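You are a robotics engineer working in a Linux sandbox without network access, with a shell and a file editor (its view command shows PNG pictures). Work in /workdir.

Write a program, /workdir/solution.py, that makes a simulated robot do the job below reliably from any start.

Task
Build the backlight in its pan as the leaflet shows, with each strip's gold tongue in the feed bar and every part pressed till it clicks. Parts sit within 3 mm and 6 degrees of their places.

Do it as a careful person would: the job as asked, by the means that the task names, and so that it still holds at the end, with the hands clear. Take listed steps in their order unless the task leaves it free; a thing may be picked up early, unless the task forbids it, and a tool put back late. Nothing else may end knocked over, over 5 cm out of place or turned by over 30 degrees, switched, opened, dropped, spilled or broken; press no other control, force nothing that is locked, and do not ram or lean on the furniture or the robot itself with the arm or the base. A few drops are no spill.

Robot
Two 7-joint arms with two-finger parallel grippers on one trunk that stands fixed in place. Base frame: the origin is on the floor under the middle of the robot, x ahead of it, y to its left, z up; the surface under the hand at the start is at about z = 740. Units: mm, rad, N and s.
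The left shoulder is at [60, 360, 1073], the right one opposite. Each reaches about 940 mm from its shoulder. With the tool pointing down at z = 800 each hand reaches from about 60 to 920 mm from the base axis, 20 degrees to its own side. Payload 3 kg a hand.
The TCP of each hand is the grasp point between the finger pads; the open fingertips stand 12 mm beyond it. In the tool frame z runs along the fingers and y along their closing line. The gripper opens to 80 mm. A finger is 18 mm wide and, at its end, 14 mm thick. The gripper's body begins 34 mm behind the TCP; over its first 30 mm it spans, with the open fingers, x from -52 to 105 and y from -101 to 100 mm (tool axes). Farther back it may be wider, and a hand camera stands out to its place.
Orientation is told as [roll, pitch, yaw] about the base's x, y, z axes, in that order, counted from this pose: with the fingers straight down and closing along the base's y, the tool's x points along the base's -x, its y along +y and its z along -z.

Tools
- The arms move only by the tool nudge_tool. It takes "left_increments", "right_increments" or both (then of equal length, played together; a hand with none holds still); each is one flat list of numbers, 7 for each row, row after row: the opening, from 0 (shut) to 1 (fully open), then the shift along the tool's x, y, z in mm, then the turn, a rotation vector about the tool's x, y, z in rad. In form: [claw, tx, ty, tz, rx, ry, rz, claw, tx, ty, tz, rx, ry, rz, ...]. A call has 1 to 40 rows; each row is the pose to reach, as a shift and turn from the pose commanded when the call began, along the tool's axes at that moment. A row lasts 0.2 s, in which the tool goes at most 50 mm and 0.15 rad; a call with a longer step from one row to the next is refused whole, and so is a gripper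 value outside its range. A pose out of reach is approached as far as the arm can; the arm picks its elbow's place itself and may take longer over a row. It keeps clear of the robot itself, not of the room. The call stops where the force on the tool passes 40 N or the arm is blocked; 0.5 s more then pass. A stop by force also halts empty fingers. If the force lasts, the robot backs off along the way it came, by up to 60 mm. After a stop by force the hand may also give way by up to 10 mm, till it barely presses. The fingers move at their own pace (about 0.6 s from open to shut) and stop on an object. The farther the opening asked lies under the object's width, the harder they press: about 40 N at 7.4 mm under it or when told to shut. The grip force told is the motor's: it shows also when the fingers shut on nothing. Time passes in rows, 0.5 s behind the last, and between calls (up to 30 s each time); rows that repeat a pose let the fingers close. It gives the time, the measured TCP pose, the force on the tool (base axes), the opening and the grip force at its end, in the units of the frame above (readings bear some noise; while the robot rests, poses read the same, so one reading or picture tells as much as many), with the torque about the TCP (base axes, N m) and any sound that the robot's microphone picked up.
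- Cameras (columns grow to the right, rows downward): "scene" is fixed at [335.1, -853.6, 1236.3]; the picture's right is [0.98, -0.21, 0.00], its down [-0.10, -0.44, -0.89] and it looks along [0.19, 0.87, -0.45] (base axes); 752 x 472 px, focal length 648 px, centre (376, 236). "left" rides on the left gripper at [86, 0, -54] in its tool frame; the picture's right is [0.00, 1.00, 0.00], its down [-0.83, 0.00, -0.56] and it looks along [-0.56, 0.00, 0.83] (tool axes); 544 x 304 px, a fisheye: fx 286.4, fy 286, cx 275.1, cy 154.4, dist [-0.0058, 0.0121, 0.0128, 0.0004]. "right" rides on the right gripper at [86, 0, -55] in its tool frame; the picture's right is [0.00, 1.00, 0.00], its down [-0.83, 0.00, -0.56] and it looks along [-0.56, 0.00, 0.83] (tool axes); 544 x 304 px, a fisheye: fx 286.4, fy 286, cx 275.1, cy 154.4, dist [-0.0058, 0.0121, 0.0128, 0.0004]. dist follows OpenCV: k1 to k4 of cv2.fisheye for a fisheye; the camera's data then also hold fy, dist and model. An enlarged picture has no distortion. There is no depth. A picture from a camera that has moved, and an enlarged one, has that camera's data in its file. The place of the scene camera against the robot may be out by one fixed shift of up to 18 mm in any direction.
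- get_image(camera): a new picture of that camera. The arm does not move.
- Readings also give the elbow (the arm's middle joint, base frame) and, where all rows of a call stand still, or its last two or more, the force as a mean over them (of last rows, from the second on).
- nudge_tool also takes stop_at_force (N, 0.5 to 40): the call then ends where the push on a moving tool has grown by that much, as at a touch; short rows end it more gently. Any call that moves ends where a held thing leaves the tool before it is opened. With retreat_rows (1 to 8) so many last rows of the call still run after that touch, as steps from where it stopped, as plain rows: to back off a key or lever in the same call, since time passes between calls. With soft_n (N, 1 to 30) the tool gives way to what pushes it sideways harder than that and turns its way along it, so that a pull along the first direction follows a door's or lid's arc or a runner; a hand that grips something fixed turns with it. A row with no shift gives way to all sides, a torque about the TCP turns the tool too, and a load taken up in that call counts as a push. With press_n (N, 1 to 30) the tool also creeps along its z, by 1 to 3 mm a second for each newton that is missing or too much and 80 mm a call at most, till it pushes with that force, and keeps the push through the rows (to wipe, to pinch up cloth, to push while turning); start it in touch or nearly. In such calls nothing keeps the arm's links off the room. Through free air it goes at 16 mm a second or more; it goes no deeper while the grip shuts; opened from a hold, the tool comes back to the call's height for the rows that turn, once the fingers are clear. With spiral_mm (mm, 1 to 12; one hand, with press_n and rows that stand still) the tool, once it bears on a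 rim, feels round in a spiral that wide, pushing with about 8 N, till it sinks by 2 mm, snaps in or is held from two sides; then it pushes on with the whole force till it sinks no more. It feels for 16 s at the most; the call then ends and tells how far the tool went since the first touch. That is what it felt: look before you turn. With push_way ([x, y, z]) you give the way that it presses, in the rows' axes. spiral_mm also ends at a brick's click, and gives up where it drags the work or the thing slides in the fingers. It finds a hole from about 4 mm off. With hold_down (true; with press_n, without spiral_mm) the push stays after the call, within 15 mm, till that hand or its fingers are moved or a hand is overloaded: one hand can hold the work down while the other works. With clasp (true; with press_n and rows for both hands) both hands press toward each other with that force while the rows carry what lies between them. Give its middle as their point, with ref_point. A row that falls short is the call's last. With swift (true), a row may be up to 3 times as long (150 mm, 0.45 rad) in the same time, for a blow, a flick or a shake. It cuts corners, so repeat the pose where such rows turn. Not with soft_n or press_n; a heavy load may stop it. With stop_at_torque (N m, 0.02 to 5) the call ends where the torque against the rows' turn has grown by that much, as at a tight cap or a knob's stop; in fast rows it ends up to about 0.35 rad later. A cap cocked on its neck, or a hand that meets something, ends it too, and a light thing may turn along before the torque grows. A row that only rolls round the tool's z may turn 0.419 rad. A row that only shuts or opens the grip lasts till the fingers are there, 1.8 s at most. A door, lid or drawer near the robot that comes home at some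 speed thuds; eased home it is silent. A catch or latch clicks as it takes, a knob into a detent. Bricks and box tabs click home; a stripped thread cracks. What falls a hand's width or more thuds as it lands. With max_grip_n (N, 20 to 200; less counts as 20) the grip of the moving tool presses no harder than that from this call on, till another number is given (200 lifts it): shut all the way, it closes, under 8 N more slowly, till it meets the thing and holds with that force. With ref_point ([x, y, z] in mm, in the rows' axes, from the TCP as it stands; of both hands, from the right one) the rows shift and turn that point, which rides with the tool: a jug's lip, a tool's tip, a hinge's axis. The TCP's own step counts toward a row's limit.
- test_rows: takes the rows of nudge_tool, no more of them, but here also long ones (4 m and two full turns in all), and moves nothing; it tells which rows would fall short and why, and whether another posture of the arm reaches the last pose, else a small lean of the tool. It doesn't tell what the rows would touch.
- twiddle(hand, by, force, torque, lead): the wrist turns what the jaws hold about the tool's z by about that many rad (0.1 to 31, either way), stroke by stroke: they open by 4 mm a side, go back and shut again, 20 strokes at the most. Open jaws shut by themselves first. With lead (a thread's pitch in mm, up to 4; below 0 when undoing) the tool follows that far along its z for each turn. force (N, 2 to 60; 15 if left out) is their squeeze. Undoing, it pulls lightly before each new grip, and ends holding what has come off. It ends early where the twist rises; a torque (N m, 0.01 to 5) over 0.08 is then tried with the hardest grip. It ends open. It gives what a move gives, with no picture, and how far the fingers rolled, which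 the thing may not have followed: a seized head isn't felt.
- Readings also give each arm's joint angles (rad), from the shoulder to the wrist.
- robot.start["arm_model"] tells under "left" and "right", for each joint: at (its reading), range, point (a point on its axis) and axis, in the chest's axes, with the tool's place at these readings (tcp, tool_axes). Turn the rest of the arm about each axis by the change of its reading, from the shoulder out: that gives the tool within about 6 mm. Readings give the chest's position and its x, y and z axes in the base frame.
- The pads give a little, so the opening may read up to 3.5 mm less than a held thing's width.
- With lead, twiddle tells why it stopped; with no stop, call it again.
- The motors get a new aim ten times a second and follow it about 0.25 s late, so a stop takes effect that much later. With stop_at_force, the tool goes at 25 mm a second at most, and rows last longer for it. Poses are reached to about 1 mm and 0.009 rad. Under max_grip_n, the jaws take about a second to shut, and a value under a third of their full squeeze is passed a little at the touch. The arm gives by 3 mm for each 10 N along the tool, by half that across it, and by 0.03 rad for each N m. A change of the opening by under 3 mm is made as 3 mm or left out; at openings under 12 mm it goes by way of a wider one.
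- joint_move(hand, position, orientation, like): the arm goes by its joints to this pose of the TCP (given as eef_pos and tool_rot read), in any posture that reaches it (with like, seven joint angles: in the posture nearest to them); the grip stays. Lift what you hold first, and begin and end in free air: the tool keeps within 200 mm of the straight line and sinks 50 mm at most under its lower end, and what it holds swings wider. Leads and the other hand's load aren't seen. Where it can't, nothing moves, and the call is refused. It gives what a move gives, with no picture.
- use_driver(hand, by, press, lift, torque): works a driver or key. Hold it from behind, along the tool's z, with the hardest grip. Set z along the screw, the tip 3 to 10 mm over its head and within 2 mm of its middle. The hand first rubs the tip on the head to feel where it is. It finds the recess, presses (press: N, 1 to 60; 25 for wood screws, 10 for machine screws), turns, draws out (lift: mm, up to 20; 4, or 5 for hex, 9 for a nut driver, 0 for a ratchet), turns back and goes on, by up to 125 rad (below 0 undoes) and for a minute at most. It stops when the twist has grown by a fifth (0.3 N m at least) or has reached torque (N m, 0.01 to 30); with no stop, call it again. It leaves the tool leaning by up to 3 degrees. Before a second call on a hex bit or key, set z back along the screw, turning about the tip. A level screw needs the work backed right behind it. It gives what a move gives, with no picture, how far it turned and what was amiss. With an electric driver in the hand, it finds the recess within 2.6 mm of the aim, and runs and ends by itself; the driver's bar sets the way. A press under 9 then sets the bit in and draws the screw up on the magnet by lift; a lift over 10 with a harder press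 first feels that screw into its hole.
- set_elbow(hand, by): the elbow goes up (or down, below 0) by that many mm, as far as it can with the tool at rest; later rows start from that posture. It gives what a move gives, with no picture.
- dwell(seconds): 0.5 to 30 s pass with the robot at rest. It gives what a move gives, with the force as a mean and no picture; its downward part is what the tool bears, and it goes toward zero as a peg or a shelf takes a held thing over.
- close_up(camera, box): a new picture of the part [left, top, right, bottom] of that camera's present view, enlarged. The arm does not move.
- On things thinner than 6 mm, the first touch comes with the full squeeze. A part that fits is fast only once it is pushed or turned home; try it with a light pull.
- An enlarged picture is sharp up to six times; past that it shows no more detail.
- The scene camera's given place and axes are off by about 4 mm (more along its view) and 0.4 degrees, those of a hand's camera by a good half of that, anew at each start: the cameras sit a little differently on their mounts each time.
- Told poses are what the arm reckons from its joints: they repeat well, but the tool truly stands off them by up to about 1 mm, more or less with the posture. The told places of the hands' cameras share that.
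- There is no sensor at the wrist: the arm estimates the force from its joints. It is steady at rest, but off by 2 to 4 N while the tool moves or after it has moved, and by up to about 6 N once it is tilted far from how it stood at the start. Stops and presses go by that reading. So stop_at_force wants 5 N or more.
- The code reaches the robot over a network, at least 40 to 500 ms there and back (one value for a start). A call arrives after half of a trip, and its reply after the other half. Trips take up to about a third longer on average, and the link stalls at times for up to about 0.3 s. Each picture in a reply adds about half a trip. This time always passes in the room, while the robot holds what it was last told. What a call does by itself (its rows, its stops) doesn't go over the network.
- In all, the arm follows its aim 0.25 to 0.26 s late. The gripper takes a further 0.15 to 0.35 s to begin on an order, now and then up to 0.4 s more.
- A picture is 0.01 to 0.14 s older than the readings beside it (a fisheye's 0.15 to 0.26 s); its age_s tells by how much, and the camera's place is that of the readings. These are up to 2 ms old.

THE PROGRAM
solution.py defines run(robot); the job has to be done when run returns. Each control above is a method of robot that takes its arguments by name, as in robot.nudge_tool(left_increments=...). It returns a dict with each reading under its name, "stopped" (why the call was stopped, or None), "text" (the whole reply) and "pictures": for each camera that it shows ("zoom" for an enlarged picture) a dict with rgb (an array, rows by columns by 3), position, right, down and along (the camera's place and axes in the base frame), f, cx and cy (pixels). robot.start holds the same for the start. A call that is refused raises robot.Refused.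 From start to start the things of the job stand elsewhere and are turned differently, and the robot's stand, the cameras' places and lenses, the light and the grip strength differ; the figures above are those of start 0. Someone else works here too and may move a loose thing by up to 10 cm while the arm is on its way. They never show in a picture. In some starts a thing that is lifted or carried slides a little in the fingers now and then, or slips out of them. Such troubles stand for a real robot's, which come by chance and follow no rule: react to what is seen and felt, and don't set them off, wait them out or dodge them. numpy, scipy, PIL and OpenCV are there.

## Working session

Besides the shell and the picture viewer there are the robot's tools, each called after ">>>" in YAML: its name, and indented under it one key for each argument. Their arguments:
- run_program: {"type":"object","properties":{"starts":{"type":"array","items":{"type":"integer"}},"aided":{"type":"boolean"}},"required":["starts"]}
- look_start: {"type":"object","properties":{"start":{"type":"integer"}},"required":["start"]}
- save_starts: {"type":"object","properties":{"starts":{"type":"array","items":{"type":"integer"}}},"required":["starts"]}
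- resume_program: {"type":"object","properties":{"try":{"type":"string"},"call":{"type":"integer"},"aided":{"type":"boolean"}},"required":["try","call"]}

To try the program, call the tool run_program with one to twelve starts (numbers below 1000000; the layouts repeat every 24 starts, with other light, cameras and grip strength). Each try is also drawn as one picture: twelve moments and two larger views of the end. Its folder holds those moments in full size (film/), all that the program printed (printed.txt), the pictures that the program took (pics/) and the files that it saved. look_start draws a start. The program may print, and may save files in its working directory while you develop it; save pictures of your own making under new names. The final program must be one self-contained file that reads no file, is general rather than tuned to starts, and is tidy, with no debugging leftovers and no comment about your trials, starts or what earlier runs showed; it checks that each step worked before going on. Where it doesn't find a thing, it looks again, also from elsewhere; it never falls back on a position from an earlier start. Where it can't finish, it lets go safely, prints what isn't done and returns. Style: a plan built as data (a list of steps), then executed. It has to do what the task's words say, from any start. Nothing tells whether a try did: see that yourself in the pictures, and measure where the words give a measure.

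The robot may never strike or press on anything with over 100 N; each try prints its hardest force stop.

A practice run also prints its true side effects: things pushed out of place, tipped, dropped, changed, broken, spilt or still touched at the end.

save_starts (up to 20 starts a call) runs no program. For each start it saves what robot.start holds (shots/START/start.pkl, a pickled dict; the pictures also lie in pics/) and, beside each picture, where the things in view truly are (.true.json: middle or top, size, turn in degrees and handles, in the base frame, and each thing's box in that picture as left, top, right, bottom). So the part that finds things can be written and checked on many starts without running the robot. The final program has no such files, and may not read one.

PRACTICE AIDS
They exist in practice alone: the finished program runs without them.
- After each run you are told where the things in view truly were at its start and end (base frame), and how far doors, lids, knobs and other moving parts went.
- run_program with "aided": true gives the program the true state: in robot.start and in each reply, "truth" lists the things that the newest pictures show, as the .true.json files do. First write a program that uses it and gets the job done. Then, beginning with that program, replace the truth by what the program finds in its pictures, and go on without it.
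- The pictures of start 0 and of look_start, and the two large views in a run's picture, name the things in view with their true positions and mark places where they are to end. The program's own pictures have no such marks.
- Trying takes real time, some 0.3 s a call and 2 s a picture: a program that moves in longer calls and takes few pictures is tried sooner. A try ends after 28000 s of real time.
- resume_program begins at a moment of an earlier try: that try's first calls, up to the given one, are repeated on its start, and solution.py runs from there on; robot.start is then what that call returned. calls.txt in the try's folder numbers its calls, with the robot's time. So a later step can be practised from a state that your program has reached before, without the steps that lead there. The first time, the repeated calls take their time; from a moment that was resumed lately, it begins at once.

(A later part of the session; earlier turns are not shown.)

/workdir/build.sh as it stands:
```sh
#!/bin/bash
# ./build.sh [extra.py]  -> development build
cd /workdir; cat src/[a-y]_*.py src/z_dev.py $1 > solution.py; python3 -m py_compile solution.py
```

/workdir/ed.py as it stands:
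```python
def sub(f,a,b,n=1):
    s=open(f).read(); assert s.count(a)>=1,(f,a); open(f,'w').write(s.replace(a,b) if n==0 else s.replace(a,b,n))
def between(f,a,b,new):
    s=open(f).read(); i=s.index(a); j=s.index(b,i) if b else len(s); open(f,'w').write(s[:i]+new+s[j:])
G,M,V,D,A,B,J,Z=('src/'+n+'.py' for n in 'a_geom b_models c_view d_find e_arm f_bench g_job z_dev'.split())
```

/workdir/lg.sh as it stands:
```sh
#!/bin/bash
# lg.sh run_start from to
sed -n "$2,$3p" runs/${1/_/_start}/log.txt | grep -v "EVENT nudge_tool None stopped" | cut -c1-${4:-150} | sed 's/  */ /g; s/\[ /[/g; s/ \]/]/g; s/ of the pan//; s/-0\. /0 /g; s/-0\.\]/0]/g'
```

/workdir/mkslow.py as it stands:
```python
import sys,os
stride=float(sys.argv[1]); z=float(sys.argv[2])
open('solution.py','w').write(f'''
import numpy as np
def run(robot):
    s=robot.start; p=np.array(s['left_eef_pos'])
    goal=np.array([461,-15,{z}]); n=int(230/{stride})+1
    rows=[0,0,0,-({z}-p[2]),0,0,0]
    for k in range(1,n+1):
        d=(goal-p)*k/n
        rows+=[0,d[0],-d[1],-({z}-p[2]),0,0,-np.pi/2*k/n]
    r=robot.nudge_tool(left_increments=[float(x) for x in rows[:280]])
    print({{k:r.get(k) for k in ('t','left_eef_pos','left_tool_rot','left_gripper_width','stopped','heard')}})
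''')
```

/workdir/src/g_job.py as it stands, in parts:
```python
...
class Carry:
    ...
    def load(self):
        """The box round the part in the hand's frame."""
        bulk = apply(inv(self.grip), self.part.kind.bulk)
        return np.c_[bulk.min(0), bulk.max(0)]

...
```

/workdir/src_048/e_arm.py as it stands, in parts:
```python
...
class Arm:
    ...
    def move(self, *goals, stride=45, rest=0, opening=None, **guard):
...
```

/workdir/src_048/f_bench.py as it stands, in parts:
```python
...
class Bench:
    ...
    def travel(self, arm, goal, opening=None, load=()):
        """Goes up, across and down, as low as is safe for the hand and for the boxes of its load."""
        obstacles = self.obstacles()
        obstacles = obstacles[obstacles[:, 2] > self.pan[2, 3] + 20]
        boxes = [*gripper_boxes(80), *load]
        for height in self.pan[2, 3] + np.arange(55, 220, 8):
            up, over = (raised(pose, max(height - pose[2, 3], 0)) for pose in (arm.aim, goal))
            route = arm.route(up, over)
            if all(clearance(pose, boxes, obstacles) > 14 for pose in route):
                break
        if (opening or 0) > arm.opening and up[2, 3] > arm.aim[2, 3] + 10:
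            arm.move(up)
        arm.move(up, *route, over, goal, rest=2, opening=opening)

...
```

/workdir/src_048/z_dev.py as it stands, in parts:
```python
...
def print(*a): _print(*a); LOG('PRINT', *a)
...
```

```bash
cd /workdir && python mkslow.py 7 840; python - <<'E'
import pickle,numpy as np
R=pickle.load(open('st7.pkl','rb'))
for k in R:
    H=np.array([c['hold'][0][:7] for c in R[k] if c['hold'] and len(c['hold'][0])>=7])
    if len(H): print(k,len(H),[tuple(float(x) for x in np.round(h[[0,2,4,6]],1)) for h in H if abs(h[4])>40 and h[6]>.8][:25])
E
```

```text
bar 106 [(-1.3, 0.3, -47.8, 0.8), (0.4, -1.6, 68.0, 0.8)]
strip 414 [(0.5, -0.4, 60.0, 0.9), (0.7, -0.4, 52.7, 0.9), (-0.1, -0.5, 79.3, 0.8), (-0.7, -0.0, -49.8, 1.0), (1.1, -0.0, 72.1, 1.0), (1.3, -0.2, 80.6, 0.9), (0.2, -0.7, 40.9, 0.9), (0.1, 0.1, 54.3, 1.0), (-0.4, -4.4, -65.7, 1.0), (0.8, -1.1, 83.9, 0.9), (0.4, 0.3, 69.4, 1.0), (-0.5, 0.5, -56.7, 1.0), (0.7, -0.3, 52.6, 0.9)]
pin 541 []
rail 159 [(0.4, 3.4, 50.8, 0.9), (1.0, -0.5, 42.8, 1.0), (0.4, -0.6, 72.6, 0.8)]
```

>>> resume_program:
  try: "048_start320"
  call: 150

```text
start 320: the program ran to its end; ended at 280 s after 1 calls; force stops 0; side effects: none; picture: runs/052_start320/film.png
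truly, at the start (base frame, mm): green feed bar middle [319.0, 90.0, 769.0], turned 0.0 degrees; short light strip middle [489.0, 154.0, 768.0], turned 0.0 degrees; short light strip middle [489.0, 200.0, 768.0], turned -180.0 degrees; short light strip middle [489.0, 246.0, 768.0], turned 0.0 degrees; short light strip middle [489.0, -234.0, 768.0], turned -180.0 degrees; white support pin middle [341.0, -54.0, 763.0], turned -9.0 degrees; white support pin middle [326.0, -196.0, 763.0], turned 31.0 degrees; white support pin middle [363.0, -129.0, 763.0], turned -18.0 degrees; white support pin middle [285.0, -178.0, 763.0], turned 58.0 degrees; white support pin middle [362.0, -158.0, 763.0], turned -87.0 degrees; black end rail middle [487.0, -282.0, 758.0], turned -90.0 degrees; black end rail middle [487.0, -328.0, 758.0], turned -90.0 degrees; orange dust blower middle [632.0, -405.0, 792.0], turned -90.0 degrees; backlight pan middle [485.0, -40.0, 765.0], turned -90.0 degrees; purple screen cloth middle [463.0, -450.0, 759.0], its own corners [[395.0, -359.0, 759.0], [468.0, -441.0, 741.0], [516.0, -495.0, 741.0], [492.0, -347.0, 740.0]], 24% lying open; blue screen spray middle [322.0, -390.0, 795.0], turned -90.0 degrees
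truly, at the end (base frame, mm): green feed bar middle [485.0, 86.0, 765.0], turned -90.0 degrees; short light strip middle [489.0, 130.0, 759.0], turned 1.0 degrees; short light strip middle [507.0, 140.0, 769.0], turned 166.0 degrees; short light strip middle [557.0, -42.0, 768.0], turned -90.0 degrees; short light strip middle [509.0, -42.0, 768.0], turned -90.0 degrees; white support pin middle [341.0, -54.0, 763.0], turned -9.0 degrees; white support pin middle [326.0, -196.0, 763.0], turned 31.0 degrees; white support pin middle [363.0, -129.0, 763.0], turned -18.0 degrees; white support pin middle [285.0, -178.0, 763.0], turned 58.0 degrees; white support pin middle [362.0, -158.0, 763.0], turned -87.0 degrees; black end rail middle [487.0, -282.0, 758.0], turned -90.0 degrees; black end rail middle [487.0, -328.0, 758.0], turned -90.0 degrees; backlight pan middle [485.0, -40.0, 765.0], turned -90.0 degrees; green job board middle [557.0, -40.0, 752.0], turned -90.0 degrees; green polish jar middle [322.0, 312.0, 769.0], turned -90.0 degrees; screen care caddy middle [502.0, 385.0, 755.0], turned -90.0 degrees
{'t': 280.5, 'left_eef_pos': [501.5, 144.7, 838.9], 'left_tool_rot': [-0.005, -0.003, -2.738], 'left_gripper_width': 0.0, 'stopped': 'stopped in row 10 (left hand): the held thing left the tool; the commanded pose is now the measured one', 'heard': None}
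```

```bash
cd /workdir && cp final_048.py solution.py
```

```text
(no output)
```

```bash
cd /workdir && python - <<'E'
from ed import *
sub(B,'''        """Goes up, across and down, as low as is safe for the hand and for the boxes of its load."""''','''        """Goes up, across and down, as low as is safe for the hand and the boxes of its load; with a load, slowly."""''')
sub(B,"arm.move(up, *route, over, goal, rest=2, opening=opening)","arm.move(up, *route, over, goal, stride=14 if load else 45, rest=2, opening=opening)")
E
./final.sh && ./build.sh
```

```text
unused set()
1687 lines
```

>>> run_program:
  starts: [322,324,325,326,327,328,329,330,331,332,333,334]

```text
start 322: the program ran to its end; ended at 887 s after 429 calls; force stops 0; side effects: none; picture: runs/053_start322/film.png
truly, at the start (base frame, mm): green feed bar middle [369.0, 40.0, 769.0], turned 0.0 degrees; short light strip middle [539.0, 104.0, 768.0], turned 0.0 degrees; short light strip middle [539.0, 150.0, 768.0], turned -180.0 degrees; short light strip middle [539.0, 196.0, 768.0], turned 0.0 degrees; short light strip middle [539.0, -284.0, 768.0], turned -180.0 degrees; white support pin middle [404.0, -93.0, 763.0], turned -139.0 degrees; white support pin middle [397.0, -192.0, 763.0], turned -164.0 degrees; white support pin middle [343.0, -230.0, 763.0], turned 123.0 degrees; white support pin middle [340.0, -94.0, 763.0], turned 116.0 degrees; white support pin middle [390.0, -118.0, 758.0], turned 113.0 degrees; black end rail middle [537.0, -332.0, 758.0], turned -90.0 degrees; black end rail middle [537.0, -378.0, 758.0], turned -90.0 degrees; orange dust blower middle [682.0, -455.0, 792.0], turned -90.0 degrees; backlight leaflet middle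 [782.0, -90.0, 885.0], turned -90.0 degrees; backlight pan middle [535.0, -90.0, 765.0], turned -90.0 degrees; screen care caddy middle [552.0, 335.0, 755.0], turned -90.0 degrees
truly, at the end (base frame, mm): green feed bar middle [535.0, 37.0, 765.0], turned -90.0 degrees; short light strip middle [511.0, -91.0, 768.0], turned -90.0 degrees; short light strip middle [607.0, -91.0, 768.0], turned -90.0 degrees; short light strip middle [559.0, -91.0, 768.0], turned -90.0 degrees; short light strip middle [463.0, -91.0, 768.0], turned -90.0 degrees; white support pin middle [487.0, -14.0, 768.0], turned -154.0 degrees; white support pin middle [583.0, -174.0, 768.0], turned -167.0 degrees; white support pin middle [535.0, -94.0, 768.0], turned 120.0 degrees; white support pin middle [583.0, -14.0, 768.0], turned 117.0 degrees; white support pin middle [487.0, -174.0, 768.0], turned -3.0 degrees; black end rail middle [535.0, 62.0, 776.0], turned -90.0 degrees; black end rail middle [535.0, -241.0, 776.0], turned 90.0 degrees; blue screen spray middle [372.0, -440.0, 795.0], turned -90.0 degrees; yellow swab tube middle [368.0, -498.0, 780.0], turned -90.0 degrees; red screen brush middle [368.0, 322.0, 785.0], turned -90.0 degrees; grey replacement remote middle [437.0, 555.0, 749.0], turned 2.0 degrees
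Every part has clicked home.
seated 12 real 849 cpu 33

start 324: the program ran to its end; ended at 789 s after 378 calls; force stops 0; side effects: none; picture: runs/053_start324/film.png
truly, at the start (base frame, mm): green feed bar middle [369.0, 140.0, 769.0], turned 0.0 degrees; short light strip middle [539.0, 204.0, 768.0], turned 0.0 degrees; short light strip middle [539.0, 250.0, 768.0], turned 180.0 degrees; short light strip middle [539.0, 296.0, 768.0], turned 0.0 degrees; short light strip middle [539.0, -184.0, 768.0], turned 180.0 degrees; white support pin middle [406.0, -104.0, 763.0], turned 84.0 degrees; white support pin middle [382.0, -168.0, 763.0], turned -114.0 degrees; white support pin middle [342.0, -10.0, 763.0], turned 113.0 degrees; white support pin middle [406.0, 30.0, 763.0], turned 9.0 degrees; white support pin middle [377.0, 2.0, 763.0], turned 17.0 degrees; black end rail middle [537.0, -232.0, 758.0], turned -90.0 degrees; black end rail middle [537.0, -278.0, 758.0], turned -90.0 degrees; screen care caddy middle [552.0, 435.0, 755.0], turned -90.0 degrees; backlight pan middle [535.0, 10.0, 765.0], turned -90.0 degrees; green polish jar middle [372.0, 362.0, 769.0], turned -90.0 degrees; green job board middle [607.0, 10.0, 752.0], turned -90.0 degrees
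truly, at the end (base frame, mm): green feed bar middle [534.0, 136.0, 765.0], turned 90.0 degrees; short light strip middle [510.0, 8.0, 768.0], turned -90.0 degrees; short light strip middle [462.0, 8.0, 768.0], turned -90.0 degrees; short light strip middle [606.0, 8.0, 768.0], turned -90.0 degrees; short light strip middle [558.0, 8.0, 768.0], turned -90.0 degrees; white support pin middle [582.0, -75.0, 768.0], turned 84.0 degrees; white support pin middle [486.0, -75.0, 768.0], turned -83.0 degrees; white support pin middle [534.0, 5.0, 768.0], turned 114.0 degrees; white support pin middle [582.0, 85.0, 768.0], turned 9.0 degrees; white support pin middle [486.0, 85.0, 768.0], turned -11.0 degrees; black end rail middle [534.0, 162.0, 776.0], turned -90.0 degrees; black end rail middle [534.0, -141.0, 776.0], turned -90.0 degrees; red screen brush middle [368.0, 422.0, 785.0], turned -90.0 degrees; yellow swab tube middle [368.0, -398.0, 780.0], turned -90.0 degrees; blue screen spray middle [372.0, -340.0, 795.0], turned -90.0 degrees; green polish jar middle [372.0, 362.0, 769.0], turned -90.0 degrees
Every part has clicked home.
seated 12 real 751 cpu 28

start 325: the program ran to its end; ended at 1655 s after 912 calls; force stops 0; side effects: none; picture: runs/053_start325/film.png
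truly, at the start (base frame, mm): green feed bar middle [519.0, 40.0, 769.0], turned 0.0 degrees; short light strip middle [689.0, 104.0, 768.0], turned 0.0 degrees; short light strip middle [689.0, 150.0, 768.0], turned 180.0 degrees; short light strip middle [689.0, 196.0, 768.0], turned 0.0 degrees; short light strip middle [689.0, -284.0, 768.0], turned 180.0 degrees; white support pin middle [543.0, -339.0, 763.0], turned 23.0 degrees; white support pin middle [543.0, -149.0, 763.0], turned 107.0 degrees; white support pin middle [554.0, -375.0, 763.0], turned -3.0 degrees; white support pin middle [514.0, -92.0, 763.0], turned 95.0 degrees; white support pin middle [469.0, -316.0, 746.0], turned -147.0 degrees; black end rail middle [687.0, -332.0, 758.0], turned -90.0 degrees; black end rail middle [687.0, -378.0, 758.0], turned -90.0 degrees; green polish jar middle [522.0, 262.0, 769.0], turned -90.0 degrees; red screen brush middle [518.0, 322.0, 785.0], turned -90.0 degrees; blue screen spray middle [522.0, -440.0, 795.0], turned -90.0 degrees; yellow swab tube middle [518.0, -498.0, 780.0], turned -90.0 degrees
truly, at the end (base frame, mm): green feed bar middle [685.0, 36.0, 765.0], turned 90.0 degrees; short light strip middle [613.0, -92.0, 768.0], turned -90.0 degrees; short light strip middle [661.0, -92.0, 768.0], turned -90.0 degrees; short light strip middle [709.0, -92.0, 768.0], turned -90.0 degrees; short light strip middle [757.0, -92.0, 768.0], turned -90.0 degrees; white support pin middle [733.0, -175.0, 768.0], turned 66.0 degrees; white support pin middle [733.0, -15.0, 768.0], turned 106.0 degrees; white support pin middle [685.0, -95.0, 768.0], turned -153.0 degrees; white support pin middle [637.0, -15.0, 768.0], turned -128.0 degrees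; white support pin middle [637.0, -175.0, 768.0], turned 92.0 degrees; black end rail middle [685.0, 62.0, 776.0], turned -90.0 degrees; black end rail middle [685.0, -241.0, 776.0], turned -90.0 degrees; yellow swab tube middle [518.0, -498.0, 780.0], turned -90.0 degrees; blue screen spray middle [522.0, -440.0, 795.0], turned -90.0 degrees; red screen brush middle [518.0, 322.0, 785.0], turned -90.0 degrees; grey replacement remote middle [587.0, 555.0, 749.0], turned 2.0 degrees
support pin at (48, -85) of the pan: the right arm was stopped in row 6 (right hand): the held thing left the tool; the commanded pose is now the measured one
support pin at (0, -5) of the pan: the support pin is no longer where it was seen
support pin at (-48, 75) of the pan: the left arm does not get to its goal
support pin at (-48, 75) of the pan: the right arm was stopped in row 22 (right hand): the held thing left the tool; the commanded pose is now the measured one
support pin at (-48, -85) of the pan: the fingers did not get hold of the support pin
Every part has clicked home.
seated 12 real 1513 cpu 76

start 326: the program ran to its end; ended at 809 s after 423 calls; force stops 0; side effects: none; picture: runs/053_start326/film.png
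truly, at the start (base frame, mm): green feed bar middle [469.0, 140.0, 769.0], turned 0.0 degrees; short light strip middle [639.0, 204.0, 768.0], turned 0.0 degrees; short light strip middle [639.0, 250.0, 768.0], turned 180.0 degrees; short light strip middle [639.0, 296.0, 768.0], turned 0.0 degrees; short light strip middle [639.0, -184.0, 768.0], turned 180.0 degrees; white support pin middle [500.0, 74.0, 763.0], turned 43.0 degrees; white support pin middle [452.0, -111.0, 763.0], turned 104.0 degrees; white support pin middle [468.0, -283.0, 763.0], turned 53.0 degrees; white support pin middle [439.0, -23.0, 763.0], turned -44.0 degrees; white support pin middle [452.0, -82.0, 763.0], turned 60.0 degrees; black end rail middle [716.0, -240.0, 758.0], turned -88.0 degrees; black end rail middle [622.0, -280.0, 758.0], turned 93.0 degrees; green polish jar middle [472.0, 362.0, 769.0], turned -90.0 degrees; red screen brush middle [468.0, 422.0, 785.0], turned -90.0 degrees; blue screen spray middle [472.0, -340.0, 795.0], turned -90.0 degrees; screen care caddy middle [652.0, 435.0, 755.0], turned -90.0 degrees
truly, at the end (base frame, mm): green feed bar middle [635.0, 136.0, 765.0], turned 90.0 degrees; short light strip middle [563.0, 8.0, 768.0], turned -90.0 degrees; short light strip middle [659.0, 8.0, 768.0], turned -90.0 degrees; short light strip middle [707.0, 8.0, 768.0], turned -90.0 degrees; short light strip middle [611.0, 8.0, 768.0], turned -90.0 degrees; white support pin middle [683.0, 85.0, 768.0], turned 60.0 degrees; white support pin middle [587.0, 85.0, 768.0], turned 118.0 degrees; white support pin middle [586.0, -75.0, 768.0], turned 8.0 degrees; white support pin middle [682.0, -75.0, 768.0], turned -43.0 degrees; white support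 pin middle [635.0, 5.0, 768.0], turned 15.0 degrees; black end rail middle [634.0, -141.0, 776.0], turned -90.0 degrees; black end rail middle [635.0, 162.0, 776.0], turned 90.0 degrees; red screen brush middle [468.0, 422.0, 785.0], turned -90.0 degrees; yellow swab tube middle [468.0, -398.0, 780.0], turned -90.0 degrees; blue screen spray middle [472.0, -340.0, 795.0], turned -90.0 degrees; green polish jar middle [472.0, 362.0, 769.0], turned -90.0 degrees
support pin at (-48, -85) of the pan: the support pin is no longer where it was seen
Every part has clicked home.
seated 12 real 809 cpu 31

start 327: the program ran to its end; ended at 893 s after 440 calls; force stops 0; side effects: none; picture: runs/053_start327/film.png
truly, at the start (base frame, mm): green feed bar middle [419.0, 40.0, 769.0], turned 0.0 degrees; short light strip middle [589.0, 104.0, 768.0], turned 0.0 degrees; short light strip middle [589.0, 150.0, 768.0], turned -180.0 degrees; short light strip middle [589.0, 196.0, 768.0], turned 0.0 degrees; short light strip middle [589.0, -284.0, 768.0], turned -180.0 degrees; white support pin middle [384.0, -214.0, 763.0], turned -179.0 degrees; white support pin middle [411.0, -205.0, 763.0], turned -87.0 degrees; white support pin middle [456.0, -384.0, 763.0], turned 126.0 degrees; white support pin middle [434.0, -83.0, 763.0], turned 38.0 degrees; white support pin middle [461.0, -234.0, 763.0], turned 136.0 degrees; black end rail middle [587.0, -332.0, 758.0], turned -90.0 degrees; black end rail middle [587.0, -378.0, 758.0], turned -90.0 degrees; blue screen spray middle [422.0, -440.0, 795.0], turned -90.0 degrees; yellow swab tube middle [418.0, -498.0, 780.0], turned -90.0 degrees; purple screen cloth middle [563.0, -500.0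, 759.0], its own corners [[495.0, -409.0, 759.0], [568.0, -491.0, 741.0], [616.0, -545.0, 741.0], [592.0, -397.0, 740.0]], 24% lying open; orange dust blower middle [732.0, -455.0, 792.0], turned -90.0 degrees
truly, at the end (base frame, mm): green feed bar middle [584.0, 36.0, 765.0], turned -90.0 degrees; short light strip middle [513.0, -92.0, 768.0], turned -90.0 degrees; short light strip middle [561.0, -92.0, 768.0], turned -90.0 degrees; short light strip middle [609.0, -92.0, 768.0], turned -90.0 degrees; short light strip middle [657.0, -92.0, 768.0], turned -90.0 degrees; white support pin middle [585.0, -95.0, 768.0], turned -179.0 degrees; white support pin middle [537.0, -175.0, 768.0], turned -95.0 degrees; white support pin middle [536.0, -15.0, 768.0], turned 36.0 degrees; white support pin middle [632.0, -15.0, 768.0], turned 39.0 degrees; white support pin middle [633.0, -175.0, 768.0], turned 135.0 degrees; black end rail middle [584.0, 62.0, 776.0], turned -90.0 degrees; black end rail middle [585.0, -241.0, 776.0], turned 90.0 degrees; blue screen spray middle [422.0, -440.0, 795.0], turned -90.0 degrees; yellow swab tube middle [418.0, -498.0, 780.0], turned -90.0 degrees; red screen brush middle [418.0, 322.0, 785.0], turned -90.0 degrees; grey replacement remote middle [487.0, 555.0, 749.0], turned 2.0 degrees
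support pin at (-48, 75) of the pan: the support pin is no longer where it was seen
Every part has clicked home.
seated 12 real 875 cpu 35

start 328: the program ran to its end; ended at 763 s after 393 calls; force stops 0; side effects: none; picture: runs/053_start328/film.png
truly, at the start (base frame, mm): green feed bar middle [419.0, 90.0, 769.0], turned 0.0 degrees; short light strip middle [589.0, 154.0, 768.0], turned 0.0 degrees; short light strip middle [589.0, 200.0, 768.0], turned -180.0 degrees; short light strip middle [589.0, 246.0, 768.0], turned 0.0 degrees; short light strip middle [589.0, -234.0, 768.0], turned -180.0 degrees; white support pin middle [387.0, -314.0, 763.0], turned -148.0 degrees; white support pin middle [462.0, -292.0, 763.0], turned 171.0 degrees; white support pin middle [453.0, -336.0, 763.0], turned 168.0 degrees; white support pin middle [442.0, -49.0, 763.0], turned 7.0 degrees; white support pin middle [412.0, -33.0, 763.0], turned 161.0 degrees; black end rail middle [587.0, -282.0, 758.0], turned -90.0 degrees; black end rail middle [587.0, -328.0, 758.0], turned -90.0 degrees; screen care caddy middle [602.0, 385.0, 755.0], turned -90.0 degrees; blue screen spray middle [422.0, -390.0, 795.0], turned -90.0 degrees; green polish jar middle [422.0, 312.0, 769.0], turned -90.0 degrees; red screen brush middle [418.0, 372.0, 785.0], turned -90.0 degrees
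truly, at the end (base frame, mm): green feed bar middle [584.0, 87.0, 765.0], turned -90.0 degrees; short light strip middle [513.0, -41.0, 768.0], turned -90.0 degrees; short light strip middle [561.0, -41.0, 768.0], turned -90.0 degrees; short light strip middle [657.0, -41.0, 768.0], turned -90.0 degrees; short light strip middle [609.0, -41.0, 768.0], turned -90.0 degrees; white support pin middle [536.0, 36.0, 768.0], turned -87.0 degrees; white support pin middle [585.0, -44.0, 768.0], turned 157.0 degrees; white support pin middle [537.0, -124.0, 768.0], turned 80.0 degrees; white support pin middle [632.0, 36.0, 768.0], turned 6.0 degrees; white support pin middle [633.0, -124.0, 768.0], turned 161.0 degrees; black end rail middle [584.0, 112.0, 776.0], turned -90.0 degrees; black end rail middle [585.0, -191.0, 776.0], turned -90.0 degrees; yellow swab tube middle [418.0, -448.0, 780.0], turned -90.0 degrees; blue screen spray middle [422.0, -390.0, 795.0], turned -90.0 degrees; red screen brush middle [418.0, 372.0, 785.0], turned -90.0 degrees; green polish jar middle [422.0, 312.0, 769.0], turned -90.0 degrees
Every part has clicked home.
seated 12 real 759 cpu 28

start 329: the program ran to its end; ended at 1155 s after 625 calls; force stops 0; side effects: none; picture: runs/053_start329/film.png
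truly, at the start (base frame, mm): green feed bar middle [419.0, 40.0, 769.0], turned 0.0 degrees; short light strip middle [589.0, 104.0, 768.0], turned 0.0 degrees; short light strip middle [589.0, 150.0, 768.0], turned -180.0 degrees; short light strip middle [589.0, 196.0, 768.0], turned 0.0 degrees; short light strip middle [589.0, -284.0, 768.0], turned -180.0 degrees; white support pin middle [388.0, 59.0, 763.0], turned -114.0 degrees; white support pin middle [419.0, -80.0, 763.0], turned -137.0 degrees; white support pin middle [461.0, -54.0, 763.0], turned -88.0 degrees; white support pin middle [384.0, -87.0, 763.0], turned 110.0 degrees; white support pin middle [427.0, -347.0, 763.0], turned 138.0 degrees; black end rail middle [587.0, -332.0, 758.0], turned -90.0 degrees; black end rail middle [587.0, -378.0, 758.0], turned -90.0 degrees; green polish jar middle [422.0, 262.0, 769.0], turned -90.0 degrees; red screen brush middle [418.0, 322.0, 785.0], turned -90.0 degrees; blue screen spray middle [422.0, -440.0, 795.0], turned -90.0 degrees; screen care caddy middle [602.0, 335.0, 755.0], turned -90.0 degrees
truly, at the end (base frame, mm): green feed bar middle [585.0, 37.0, 765.0], turned -90.0 degrees; short light strip middle [513.0, -91.0, 768.0], turned -90.0 degrees; short light strip middle [561.0, -91.0, 768.0], turned -90.0 degrees; short light strip middle [609.0, -91.0, 768.0], turned -90.0 degrees; short light strip middle [657.0, -91.0, 768.0], turned -90.0 degrees; white support pin middle [388.0, 59.0, 763.0], turned -114.0 degrees; white support pin middle [633.0, -174.0, 768.0], turned -135.0 degrees; white support pin middle [633.0, -14.0, 768.0], turned -89.0 degrees; white support pin middle [582.0, -113.0, 763.0], turned 95.0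 degrees; white support pin middle [427.0, -347.0, 763.0], turned 138.0 degrees; black end rail middle [587.0, -332.0, 758.0], turned -90.0 degrees; black end rail middle [587.0, -378.0, 758.0], turned -90.0 degrees; blue screen spray middle [422.0, -440.0, 795.0], turned -90.0 degrees; yellow swab tube middle [418.0, -498.0, 780.0], turned -90.0 degrees; red screen brush middle [418.0, 322.0, 785.0], turned -90.0 degrees; grey replacement remote middle [487.0, 555.0, 749.0], turned 2.0 degrees
support pin at (0, -5) of the pan: the support pin does not lie in its seat
support pin at (0, -5) of the pan: the fingers met something on their way down to the support pin
support pin at (0, -5) of the pan: the fingers met something on their way down to the support pin
support pin at (0, -5) of the pan: the fingers met something on their way down to the support pin
support pin at (0, -5) of the pan: the fingers met something on their way down to the support pin
support pin at (0, -5) of the pan: the fingers met something on their way down to the support pin
support pin at (0, -5) of the pan: the fingers met something on their way down to the support pin
support pin at (0, -5) of the pan: the fingers met something on their way down to the support pin
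Not done: support pin at (0, -5) of the pan; support pin at (-48, 75) of the pan; support pin at (-48, -85) of the pan; end rail at (0, 152) of the pan; end rail at (0, -152) of the pan
seated 7 real 1098 cpu 61

start 330: the program ran to its end; ended at 714 s after 376 calls; force stops 0; side effects: none; picture: runs/053_start330/film.png
truly, at the start (base frame, mm): green feed bar middle [319.0, 140.0, 769.0], turned 0.0 degrees; short light strip middle [489.0, 204.0, 768.0], turned 0.0 degrees; short light strip middle [489.0, 250.0, 768.0], turned -180.0 degrees; short light strip middle [489.0, 296.0, 768.0], turned 0.0 degrees; short light strip middle [489.0, -184.0, 768.0], turned -180.0 degrees; white support pin middle [319.0, 7.0, 763.0], turned -4.0 degrees; white support pin middle [342.0, -103.0, 763.0], turned -137.0 degrees; white support pin middle [319.0, -249.0, 763.0], turned 68.0 degrees; white support pin middle [371.0, -253.0, 763.0], turned -162.0 degrees; white support pin middle [304.0, -75.0, 763.0], turned 130.0 degrees; black end rail middle [487.0, -232.0, 758.0], turned -90.0 degrees; black end rail middle [487.0, -278.0, 758.0], turned -90.0 degrees; green polish jar middle [322.0, 362.0, 769.0], turned -90.0 degrees; red screen brush middle [318.0, 422.0, 785.0], turned -90.0 degrees; screen care caddy middle [502.0, 435.0, 755.0], turned -90.0 degrees; orange dust blower middle [632.0, -355.0, 792.0], turned -90.0 degrees
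truly, at the end (base frame, mm): green feed bar middle [485.0, 137.0, 765.0], turned 90.0 degrees; short light strip middle [461.0, 9.0, 768.0], turned -90.0 degrees; short light strip middle [509.0, 9.0, 768.0], turned -90.0 degrees; short light strip middle [557.0, 9.0, 768.0], turned -90.0 degrees; short light strip middle [413.0, 9.0, 768.0], turned -90.0 degrees; white support pin middle [485.0, 6.0, 768.0], turned -49.0 degrees; white support pin middle [533.0, 86.0, 768.0], turned -137.0 degrees; white support pin middle [437.0, -74.0, 768.0], turned 113.0 degrees; white support pin middle [533.0, -74.0, 768.0], turned -175.0 degrees; white support pin middle [437.0, 86.0, 768.0], turned 100.0 degrees; black end rail middle [485.0, 162.0, 776.0], turned -90.0 degrees; black end rail middle [485.0, -141.0, 776.0], turned -90.0 degrees; red screen brush middle [318.0, 422.0, 785.0], turned -90.0 degrees; yellow swab tube middle [318.0, -398.0, 780.0], turned -90.0 degrees; blue screen spray middle [322.0, -340.0, 795.0], turned -90.0 degrees; green polish jar middle [322.0, 362.0, 769.0], turned -90.0 degrees
Every part has clicked home.
seated 12 real 723 cpu 27

start 331: the program ran to its end; ended at 922 s after 442 calls; force stops 0; side effects: none; picture: runs/053_start331/film.png
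truly, at the start (base frame, mm): green feed bar middle [519.0, 140.0, 769.0], turned 0.0 degrees; short light strip middle [689.0, 204.0, 768.0], turned 0.0 degrees; short light strip middle [689.0, 250.0, 768.0], turned 180.0 degrees; short light strip middle [689.0, 296.0, 768.0], turned 0.0 degrees; short light strip middle [689.0, -184.0, 768.0], turned 180.0 degrees; white support pin middle [507.0, 10.0, 763.0], turned -168.0 degrees; white support pin middle [563.0, 116.0, 763.0], turned 121.0 degrees; white support pin middle [560.0, 60.0, 763.0], turned -174.0 degrees; white support pin middle [536.0, -233.0, 763.0], turned -61.0 degrees; white support pin middle [559.0, -12.0, 763.0], turned -33.0 degrees; black end rail middle [687.0, -232.0, 758.0], turned -90.0 degrees; black end rail middle [687.0, -278.0, 758.0], turned -90.0 degrees; red screen brush middle [518.0, 422.0, 785.0], turned -90.0 degrees; green polish jar middle [522.0, 362.0, 769.0], turned -90.0 degrees; backlight pan middle [685.0, 10.0, 765.0], turned -90.0 degrees; blue screen spray middle [522.0, -340.0, 795.0], turned -90.0 degrees
truly, at the end (base frame, mm): green feed bar middle [685.0, 136.0, 765.0], turned 90.0 degrees; short light strip middle [613.0, 9.0, 768.0], turned -90.0 degrees; short light strip middle [709.0, 8.0, 768.0], turned -90.0 degrees; short light strip middle [757.0, 8.0, 768.0], turned -90.0 degrees; short light strip middle [661.0, 9.0, 768.0], turned -90.0 degrees; white support pin middle [637.0, 86.0, 768.0], turned 177.0 degrees; white support pin middle [733.0, 85.0, 768.0], turned 119.0 degrees; white support pin middle [685.0, 5.0, 768.0], turned -174.0 degrees; white support pin middle [637.0, -74.0, 768.0], turned -15.0 degrees; white support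 pin middle [733.0, -75.0, 768.0], turned -31.0 degrees; black end rail middle [685.0, 162.0, 776.0], turned -90.0 degrees; black end rail middle [685.0, -141.0, 776.0], turned -90.0 degrees; red screen brush middle [518.0, 422.0, 785.0], turned -90.0 degrees; yellow swab tube middle [518.0, -398.0, 780.0], turned -90.0 degrees; blue screen spray middle [522.0, -340.0, 795.0], turned -90.0 degrees; green polish jar middle [522.0, 362.0, 769.0], turned -90.0 degrees
end rail at (0, 152) of the pan: the end rail does not lie in its seat
Every part has clicked home.
seated 12 real 886 cpu 40

start 332: the program ran to its end; ended at 792 s after 422 calls; force stops 0; side effects: none; picture: runs/053_start332/film.png
truly, at the start (base frame, mm): green feed bar middle [419.0, 90.0, 769.0], turned 0.0 degrees; short light strip middle [589.0, 154.0, 768.0], turned 0.0 degrees; short light strip middle [589.0, 200.0, 768.0], turned -180.0 degrees; short light strip middle [589.0, 246.0, 768.0], turned 0.0 degrees; short light strip middle [589.0, -234.0, 768.0], turned -180.0 degrees; white support pin middle [425.0, 214.0, 763.0], turned -114.0 degrees; white support pin middle [467.0, -282.0, 763.0], turned -90.0 degrees; white support pin middle [390.0, -233.0, 763.0], turned -101.0 degrees; white support pin middle [396.0, -283.0, 763.0], turned 175.0 degrees; white support pin middle [387.0, -337.0, 763.0], turned -165.0 degrees; black end rail middle [587.0, -282.0, 758.0], turned -90.0 degrees; black end rail middle [587.0, -328.0, 758.0], turned -90.0 degrees; purple screen cloth middle [563.0, -450.0, 759.0], its own corners [[495.0, -359.0, 759.0], [568.0, -441.0, 741.0], [616.0, -495.0, 741.0], [592.0, -347.0, 740.0]], 24% lying open; blue screen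 spray middle [422.0, -390.0, 795.0], turned -90.0 degrees; yellow swab tube middle [418.0, -448.0, 780.0], turned -90.0 degrees; orange dust blower middle [732.0, -405.0, 792.0], turned -90.0 degrees
truly, at the end (base frame, mm): green feed bar middle [585.0, 87.0, 765.0], turned -90.0 degrees; short light strip middle [513.0, -41.0, 768.0], turned -90.0 degrees; short light strip middle [609.0, -41.0, 768.0], turned -90.0 degrees; short light strip middle [657.0, -41.0, 768.0], turned -90.0 degrees; short light strip middle [561.0, -41.0, 768.0], turned -90.0 degrees; white support pin middle [633.0, 36.0, 768.0], turned -157.0 degrees; white support pin middle [633.0, -124.0, 768.0], turned -104.0 degrees; white support pin middle [585.0, -44.0, 768.0], turned -100.0 degrees; white support pin middle [537.0, 36.0, 768.0], turned 115.0 degrees; white support pin middle [537.0, -124.0, 768.0], turned -104.0 degrees; black end rail middle [585.0, -191.0, 776.0], turned -90.0 degrees; black end rail middle [585.0, 112.0, 776.0], turned -90.0 degrees; yellow swab tube middle [418.0, -448.0, 780.0], turned -90.0 degrees; blue screen spray middle [422.0, -390.0, 795.0], turned -90.0 degrees; red screen brush middle [418.0, 372.0, 785.0], turned -90.0 degrees; green polish jar middle [422.0, 312.0, 769.0], turned -90.0 degrees
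end rail at (0, 152) of the pan: the end rail is no longer where it was seen
Every part has clicked home.
seated 12 real 821 cpu 35

start 333: the program ran to its end; ended at 763 s after 380 calls; force stops 0; side effects: none; picture: runs/053_start333/film.png
truly, at the start (base frame, mm): green feed bar middle [319.0, 140.0, 769.0], turned 0.0 degrees; short light strip middle [489.0, 204.0, 768.0], turned 0.0 degrees; short light strip middle [489.0, 250.0, 768.0], turned 180.0 degrees; short light strip middle [489.0, 296.0, 768.0], turned 0.0 degrees; short light strip middle [489.0, -184.0, 768.0], turned 180.0 degrees; white support pin middle [287.0, 116.0, 763.0], turned -25.0 degrees; white support pin middle [352.0, -259.0, 763.0], turned 22.0 degrees; white support pin middle [284.0, 76.0, 763.0], turned 84.0 degrees; white support pin middle [328.0, -93.0, 763.0], turned 107.0 degrees; white support pin middle [287.0, -47.0, 763.0], turned -174.0 degrees; black end rail middle [487.0, -232.0, 758.0], turned -90.0 degrees; black end rail middle [487.0, -278.0, 758.0], turned -90.0 degrees; backlight leaflet middle [732.0, 10.0, 885.0], turned -90.0 degrees; orange dust blower middle [632.0, -355.0, 792.0], turned -90.0 degrees; green job board middle [557.0, 10.0, 752.0], turned -90.0 degrees; screen care caddy middle [502.0, 435.0, 755.0], turned -90.0 degrees
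truly, at the end (base frame, mm): green feed bar middle [485.0, 136.0, 765.0], turned 90.0 degrees; short light strip middle [413.0, 8.0, 768.0], turned -90.0 degrees; short light strip middle [509.0, 8.0, 768.0], turned -90.0 degrees; short light strip middle [557.0, 8.0, 768.0], turned -90.0 degrees; short light strip middle [461.0, 8.0, 768.0], turned -90.0 degrees; white support pin middle [485.0, 5.0, 768.0], turned -25.0 degrees; white support pin middle [437.0, -75.0, 768.0], turned -9.0 degrees; white support pin middle [533.0, 85.0, 768.0], turned 83.0 degrees; white support pin middle [437.0, 85.0, 768.0], turned -165.0 degrees; white support pin middle [533.0, -75.0, 768.0], turned -173.0 degrees; black end rail middle [485.0, 162.0, 776.0], turned -90.0 degrees; black end rail middle [485.0, -141.0, 776.0], turned -90.0 degrees; red screen brush middle [318.0, 422.0, 785.0], turned -90.0 degrees; yellow swab tube middle [318.0, -398.0, 780.0], turned -90.0 degrees; blue screen spray middle [322.0, -340.0, 795.0], turned -90.0 degrees; green polish jar middle [322.0, 362.0, 769.0], turned -90.0 degrees
Every part has clicked home.
seated 12 real 750 cpu 30

start 334: the program ran to its end; ended at 769 s after 394 calls; force stops 0; side effects: none; picture: runs/053_start334/film.png
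truly, at the start (base frame, mm): green feed bar middle [469.0, 90.0, 769.0], turned 0.0 degrees; short light strip middle [639.0, 154.0, 768.0], turned 0.0 degrees; short light strip middle [639.0, 200.0, 768.0], turned -180.0 degrees; short light strip middle [639.0, 246.0, 768.0], turned 0.0 degrees; short light strip middle [639.0, -234.0, 768.0], turned -180.0 degrees; white support pin middle [499.0, -172.0, 763.0], turned 137.0 degrees; white support pin middle [456.0, -159.0, 763.0], turned 93.0 degrees; white support pin middle [452.0, -314.0, 763.0], turned 86.0 degrees; white support pin middle [445.0, -30.0, 763.0], turned 42.0 degrees; white support pin middle [507.0, -42.0, 763.0], turned -94.0 degrees; black end rail middle [637.0, -282.0, 758.0], turned -90.0 degrees; black end rail middle [637.0, -328.0, 758.0], turned -90.0 degrees; green polish jar middle [472.0, 312.0, 769.0], turned -90.0 degrees; blue screen spray middle [472.0, -390.0, 795.0], turned -90.0 degrees; red screen brush middle [468.0, 372.0, 785.0], turned -90.0 degrees; yellow swab tube middle [468.0, -448.0, 780.0], turned -90.0 degrees
truly, at the end (base frame, mm): green feed bar middle [634.0, 87.0, 765.0], turned 90.0 degrees; short light strip middle [563.0, -41.0, 768.0], turned -90.0 degrees; short light strip middle [611.0, -41.0, 768.0], turned -90.0 degrees; short light strip middle [659.0, -41.0, 768.0], turned -90.0 degrees; short light strip middle [707.0, -41.0, 768.0], turned -90.0 degrees; white support pin middle [683.0, -124.0, 768.0], turned 137.0 degrees; white support pin middle [587.0, -124.0, 768.0], turned 121.0 degrees; white support pin middle [586.0, 36.0, 768.0], turned 160.0 degrees; white support pin middle [635.0, -44.0, 768.0], turned 40.0 degrees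; white support pin middle [682.0, 36.0, 768.0], turned -95.0 degrees; black end rail middle [634.0, 112.0, 776.0], turned -90.0 degrees; black end rail middle [635.0, -191.0, 776.0], turned 90.0 degrees; yellow swab tube middle [468.0, -448.0, 780.0], turned -90.0 degrees; blue screen spray middle [472.0, -390.0, 795.0], turned -90.0 degrees; red screen brush middle [468.0, 372.0, 785.0], turned -90.0 degrees; green polish jar middle [472.0, 312.0, 769.0], turned -90.0 degrees
Every part has clicked home.
seated 12 real 765 cpu 28
```

```bash
cd /workdir && cp final_048.py solution.py
```

```text
(no output)
```

```bash
cd /workdir; ls; cmp solution.py final_048.py; diff -r src src_048; cat build.sh final.sh L.sh; wc -l src/*
```

```text
L.sh
S.sh
__pycache__
base.py
build.sh
cal.pkl
cal0.py
cr.py
ctx.sh
dev.py
dims.py
e1.py
e2.py
e3.py
e4.py
ed.py
ff.py
final.sh
final_031.py
final_040.py
final_047.py
final_048.py
lg.sh
mkres.py
mkslow.py
o1.txt
o2.txt
p1.py
p2.py
p3.py
p4.py
p5.py
p6.py
p_survey.py
pics
q.py
rails.sh
runs
sh.py
shots
shp.py
solution.py
src
src_014
src_016
src_017
src_018
src_022
src_030
src_034
src_039
src_040
src_047
src_048
st2.py
st3.py
st4.py
st5.py
st6.py
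st7.pkl
st7.py
st8.pkl
st8.py
st9.py
start0
stats.py
sweep.py
t1.py
t10.py
t11.py
t12.py
t13.py
t14.py
t15.py
t16.py
t17.py
t18.py
t19.py
t2.py
t20.py
t21.py
t22.py
t23.py
t24.py
t25.py
t26.py
t27.py
t28.py
t29.py
t3.py
t30.py
t31.py
t32.py
t33.py
t34.py
t4.py
t5.py
t6.py
t7.py
t8.py
t9.py
tt.py
vis.py
x_drop.py
x_drop2.py
x_drop3.py
x_edge.py
x_flip.py
x_pins.py
x_post.py
x_probe.py
x_rails.py
x_res.py
zs.py
diff -r src/f_bench.py src_048/f_bench.py
63c63
<         """Goes up, across and down, as low as is safe for the hand and the boxes of its load; with a load, slowly."""
---
>         """Goes up, across and down, as low as is safe for the hand and for the boxes of its load."""
74c74
<         arm.move(up, *route, over, goal, stride=14 if load else 45, rest=2, opening=opening)
---
>         arm.move(up, *route, over, goal, rest=2, opening=opening)
#!/bin/bash
# ./build.sh [extra.py]  -> development build
cd /workdir; cat src/[a-y]_*.py src/z_dev.py $1 > solution.py; python3 -m py_compile solution.py
#!/bin/bash
cd /workdir
cat src/[a-y]_*.py | grep -vE '^\s*(LOG|DEBUG)\(' > solution.py
python - <<'P'
import ast,re
s=open('solution.py').read()
s=re.sub(r'\n+(# -{20,})',r'\n\n\n\1',s); s=re.sub(r'\n+def run\(',r'\n\n\ndef run(',s).rstrip()+'\n'
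open('solution.py','w').write(s)
t=ast.parse(s)
for i,l in enumerate(s.split('\n'),1):
    if len(l)>120: print('long',i,len(l),l.strip()[:60])
names={n.name for n in ast.walk(t) if isinstance(n,(ast.FunctionDef,ast.ClassDef))}|{n.id for n in ast.walk(t) if isinstance(n,ast.Name) and isinstance(n.ctx,ast.Store)}|{n.attr for n in ast.walk(t) if isinstance(n,ast.Attribute) and isinstance(n.ctx,ast.Store)}
used={n.id for n in ast.walk(t) if isinstance(n,ast.Name) and isinstance(n.ctx,ast.Load)}|{n.attr for n in ast.walk(t) if isinstance(n,ast.Attribute) and isinstance(n.ctx,ast.Load)}
print('unused',names-used-{'_','run','__init__','__str__'})
for f in ast.walk(t):
    if isinstance(f,ast.FunctionDef):
        st={n.id for n in ast.walk(f) if isinstance(n,ast.Name) and isinstance(n.ctx,ast.Store)}|{a.arg for a in f.args.args}
        ld={n.id for n in ast.walk(f) if isinstance(n,ast.Name) and isinstance(n.ctx,ast.Load)}
        if st-ld-{'_','self'}: print(f.name,st-ld-{'_','self'})
print(len(s.split('\n')),'lines')
P
#!/bin/bash
# L.sh run_start fromcall tocall
echo == $1; ./lg.sh $1 1 9999 190 | awk -v a=$2 -v b=$3 '{c=substr($2,2)+0} c>=a&&c<=b' | grep -vE "parked|EVENT nudge_tool None" | cut -c1-${4:-150}
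   98 src/a_geom.py
  280 src/b_models.py
  155 src/c_view.py
  262 src/d_find.py
  163 src/e_arm.py
  190 src/f_bench.py
  554 src/g_job.py
    5 src/h_run.py
   39 src/z_dev.py
 1746 total
```

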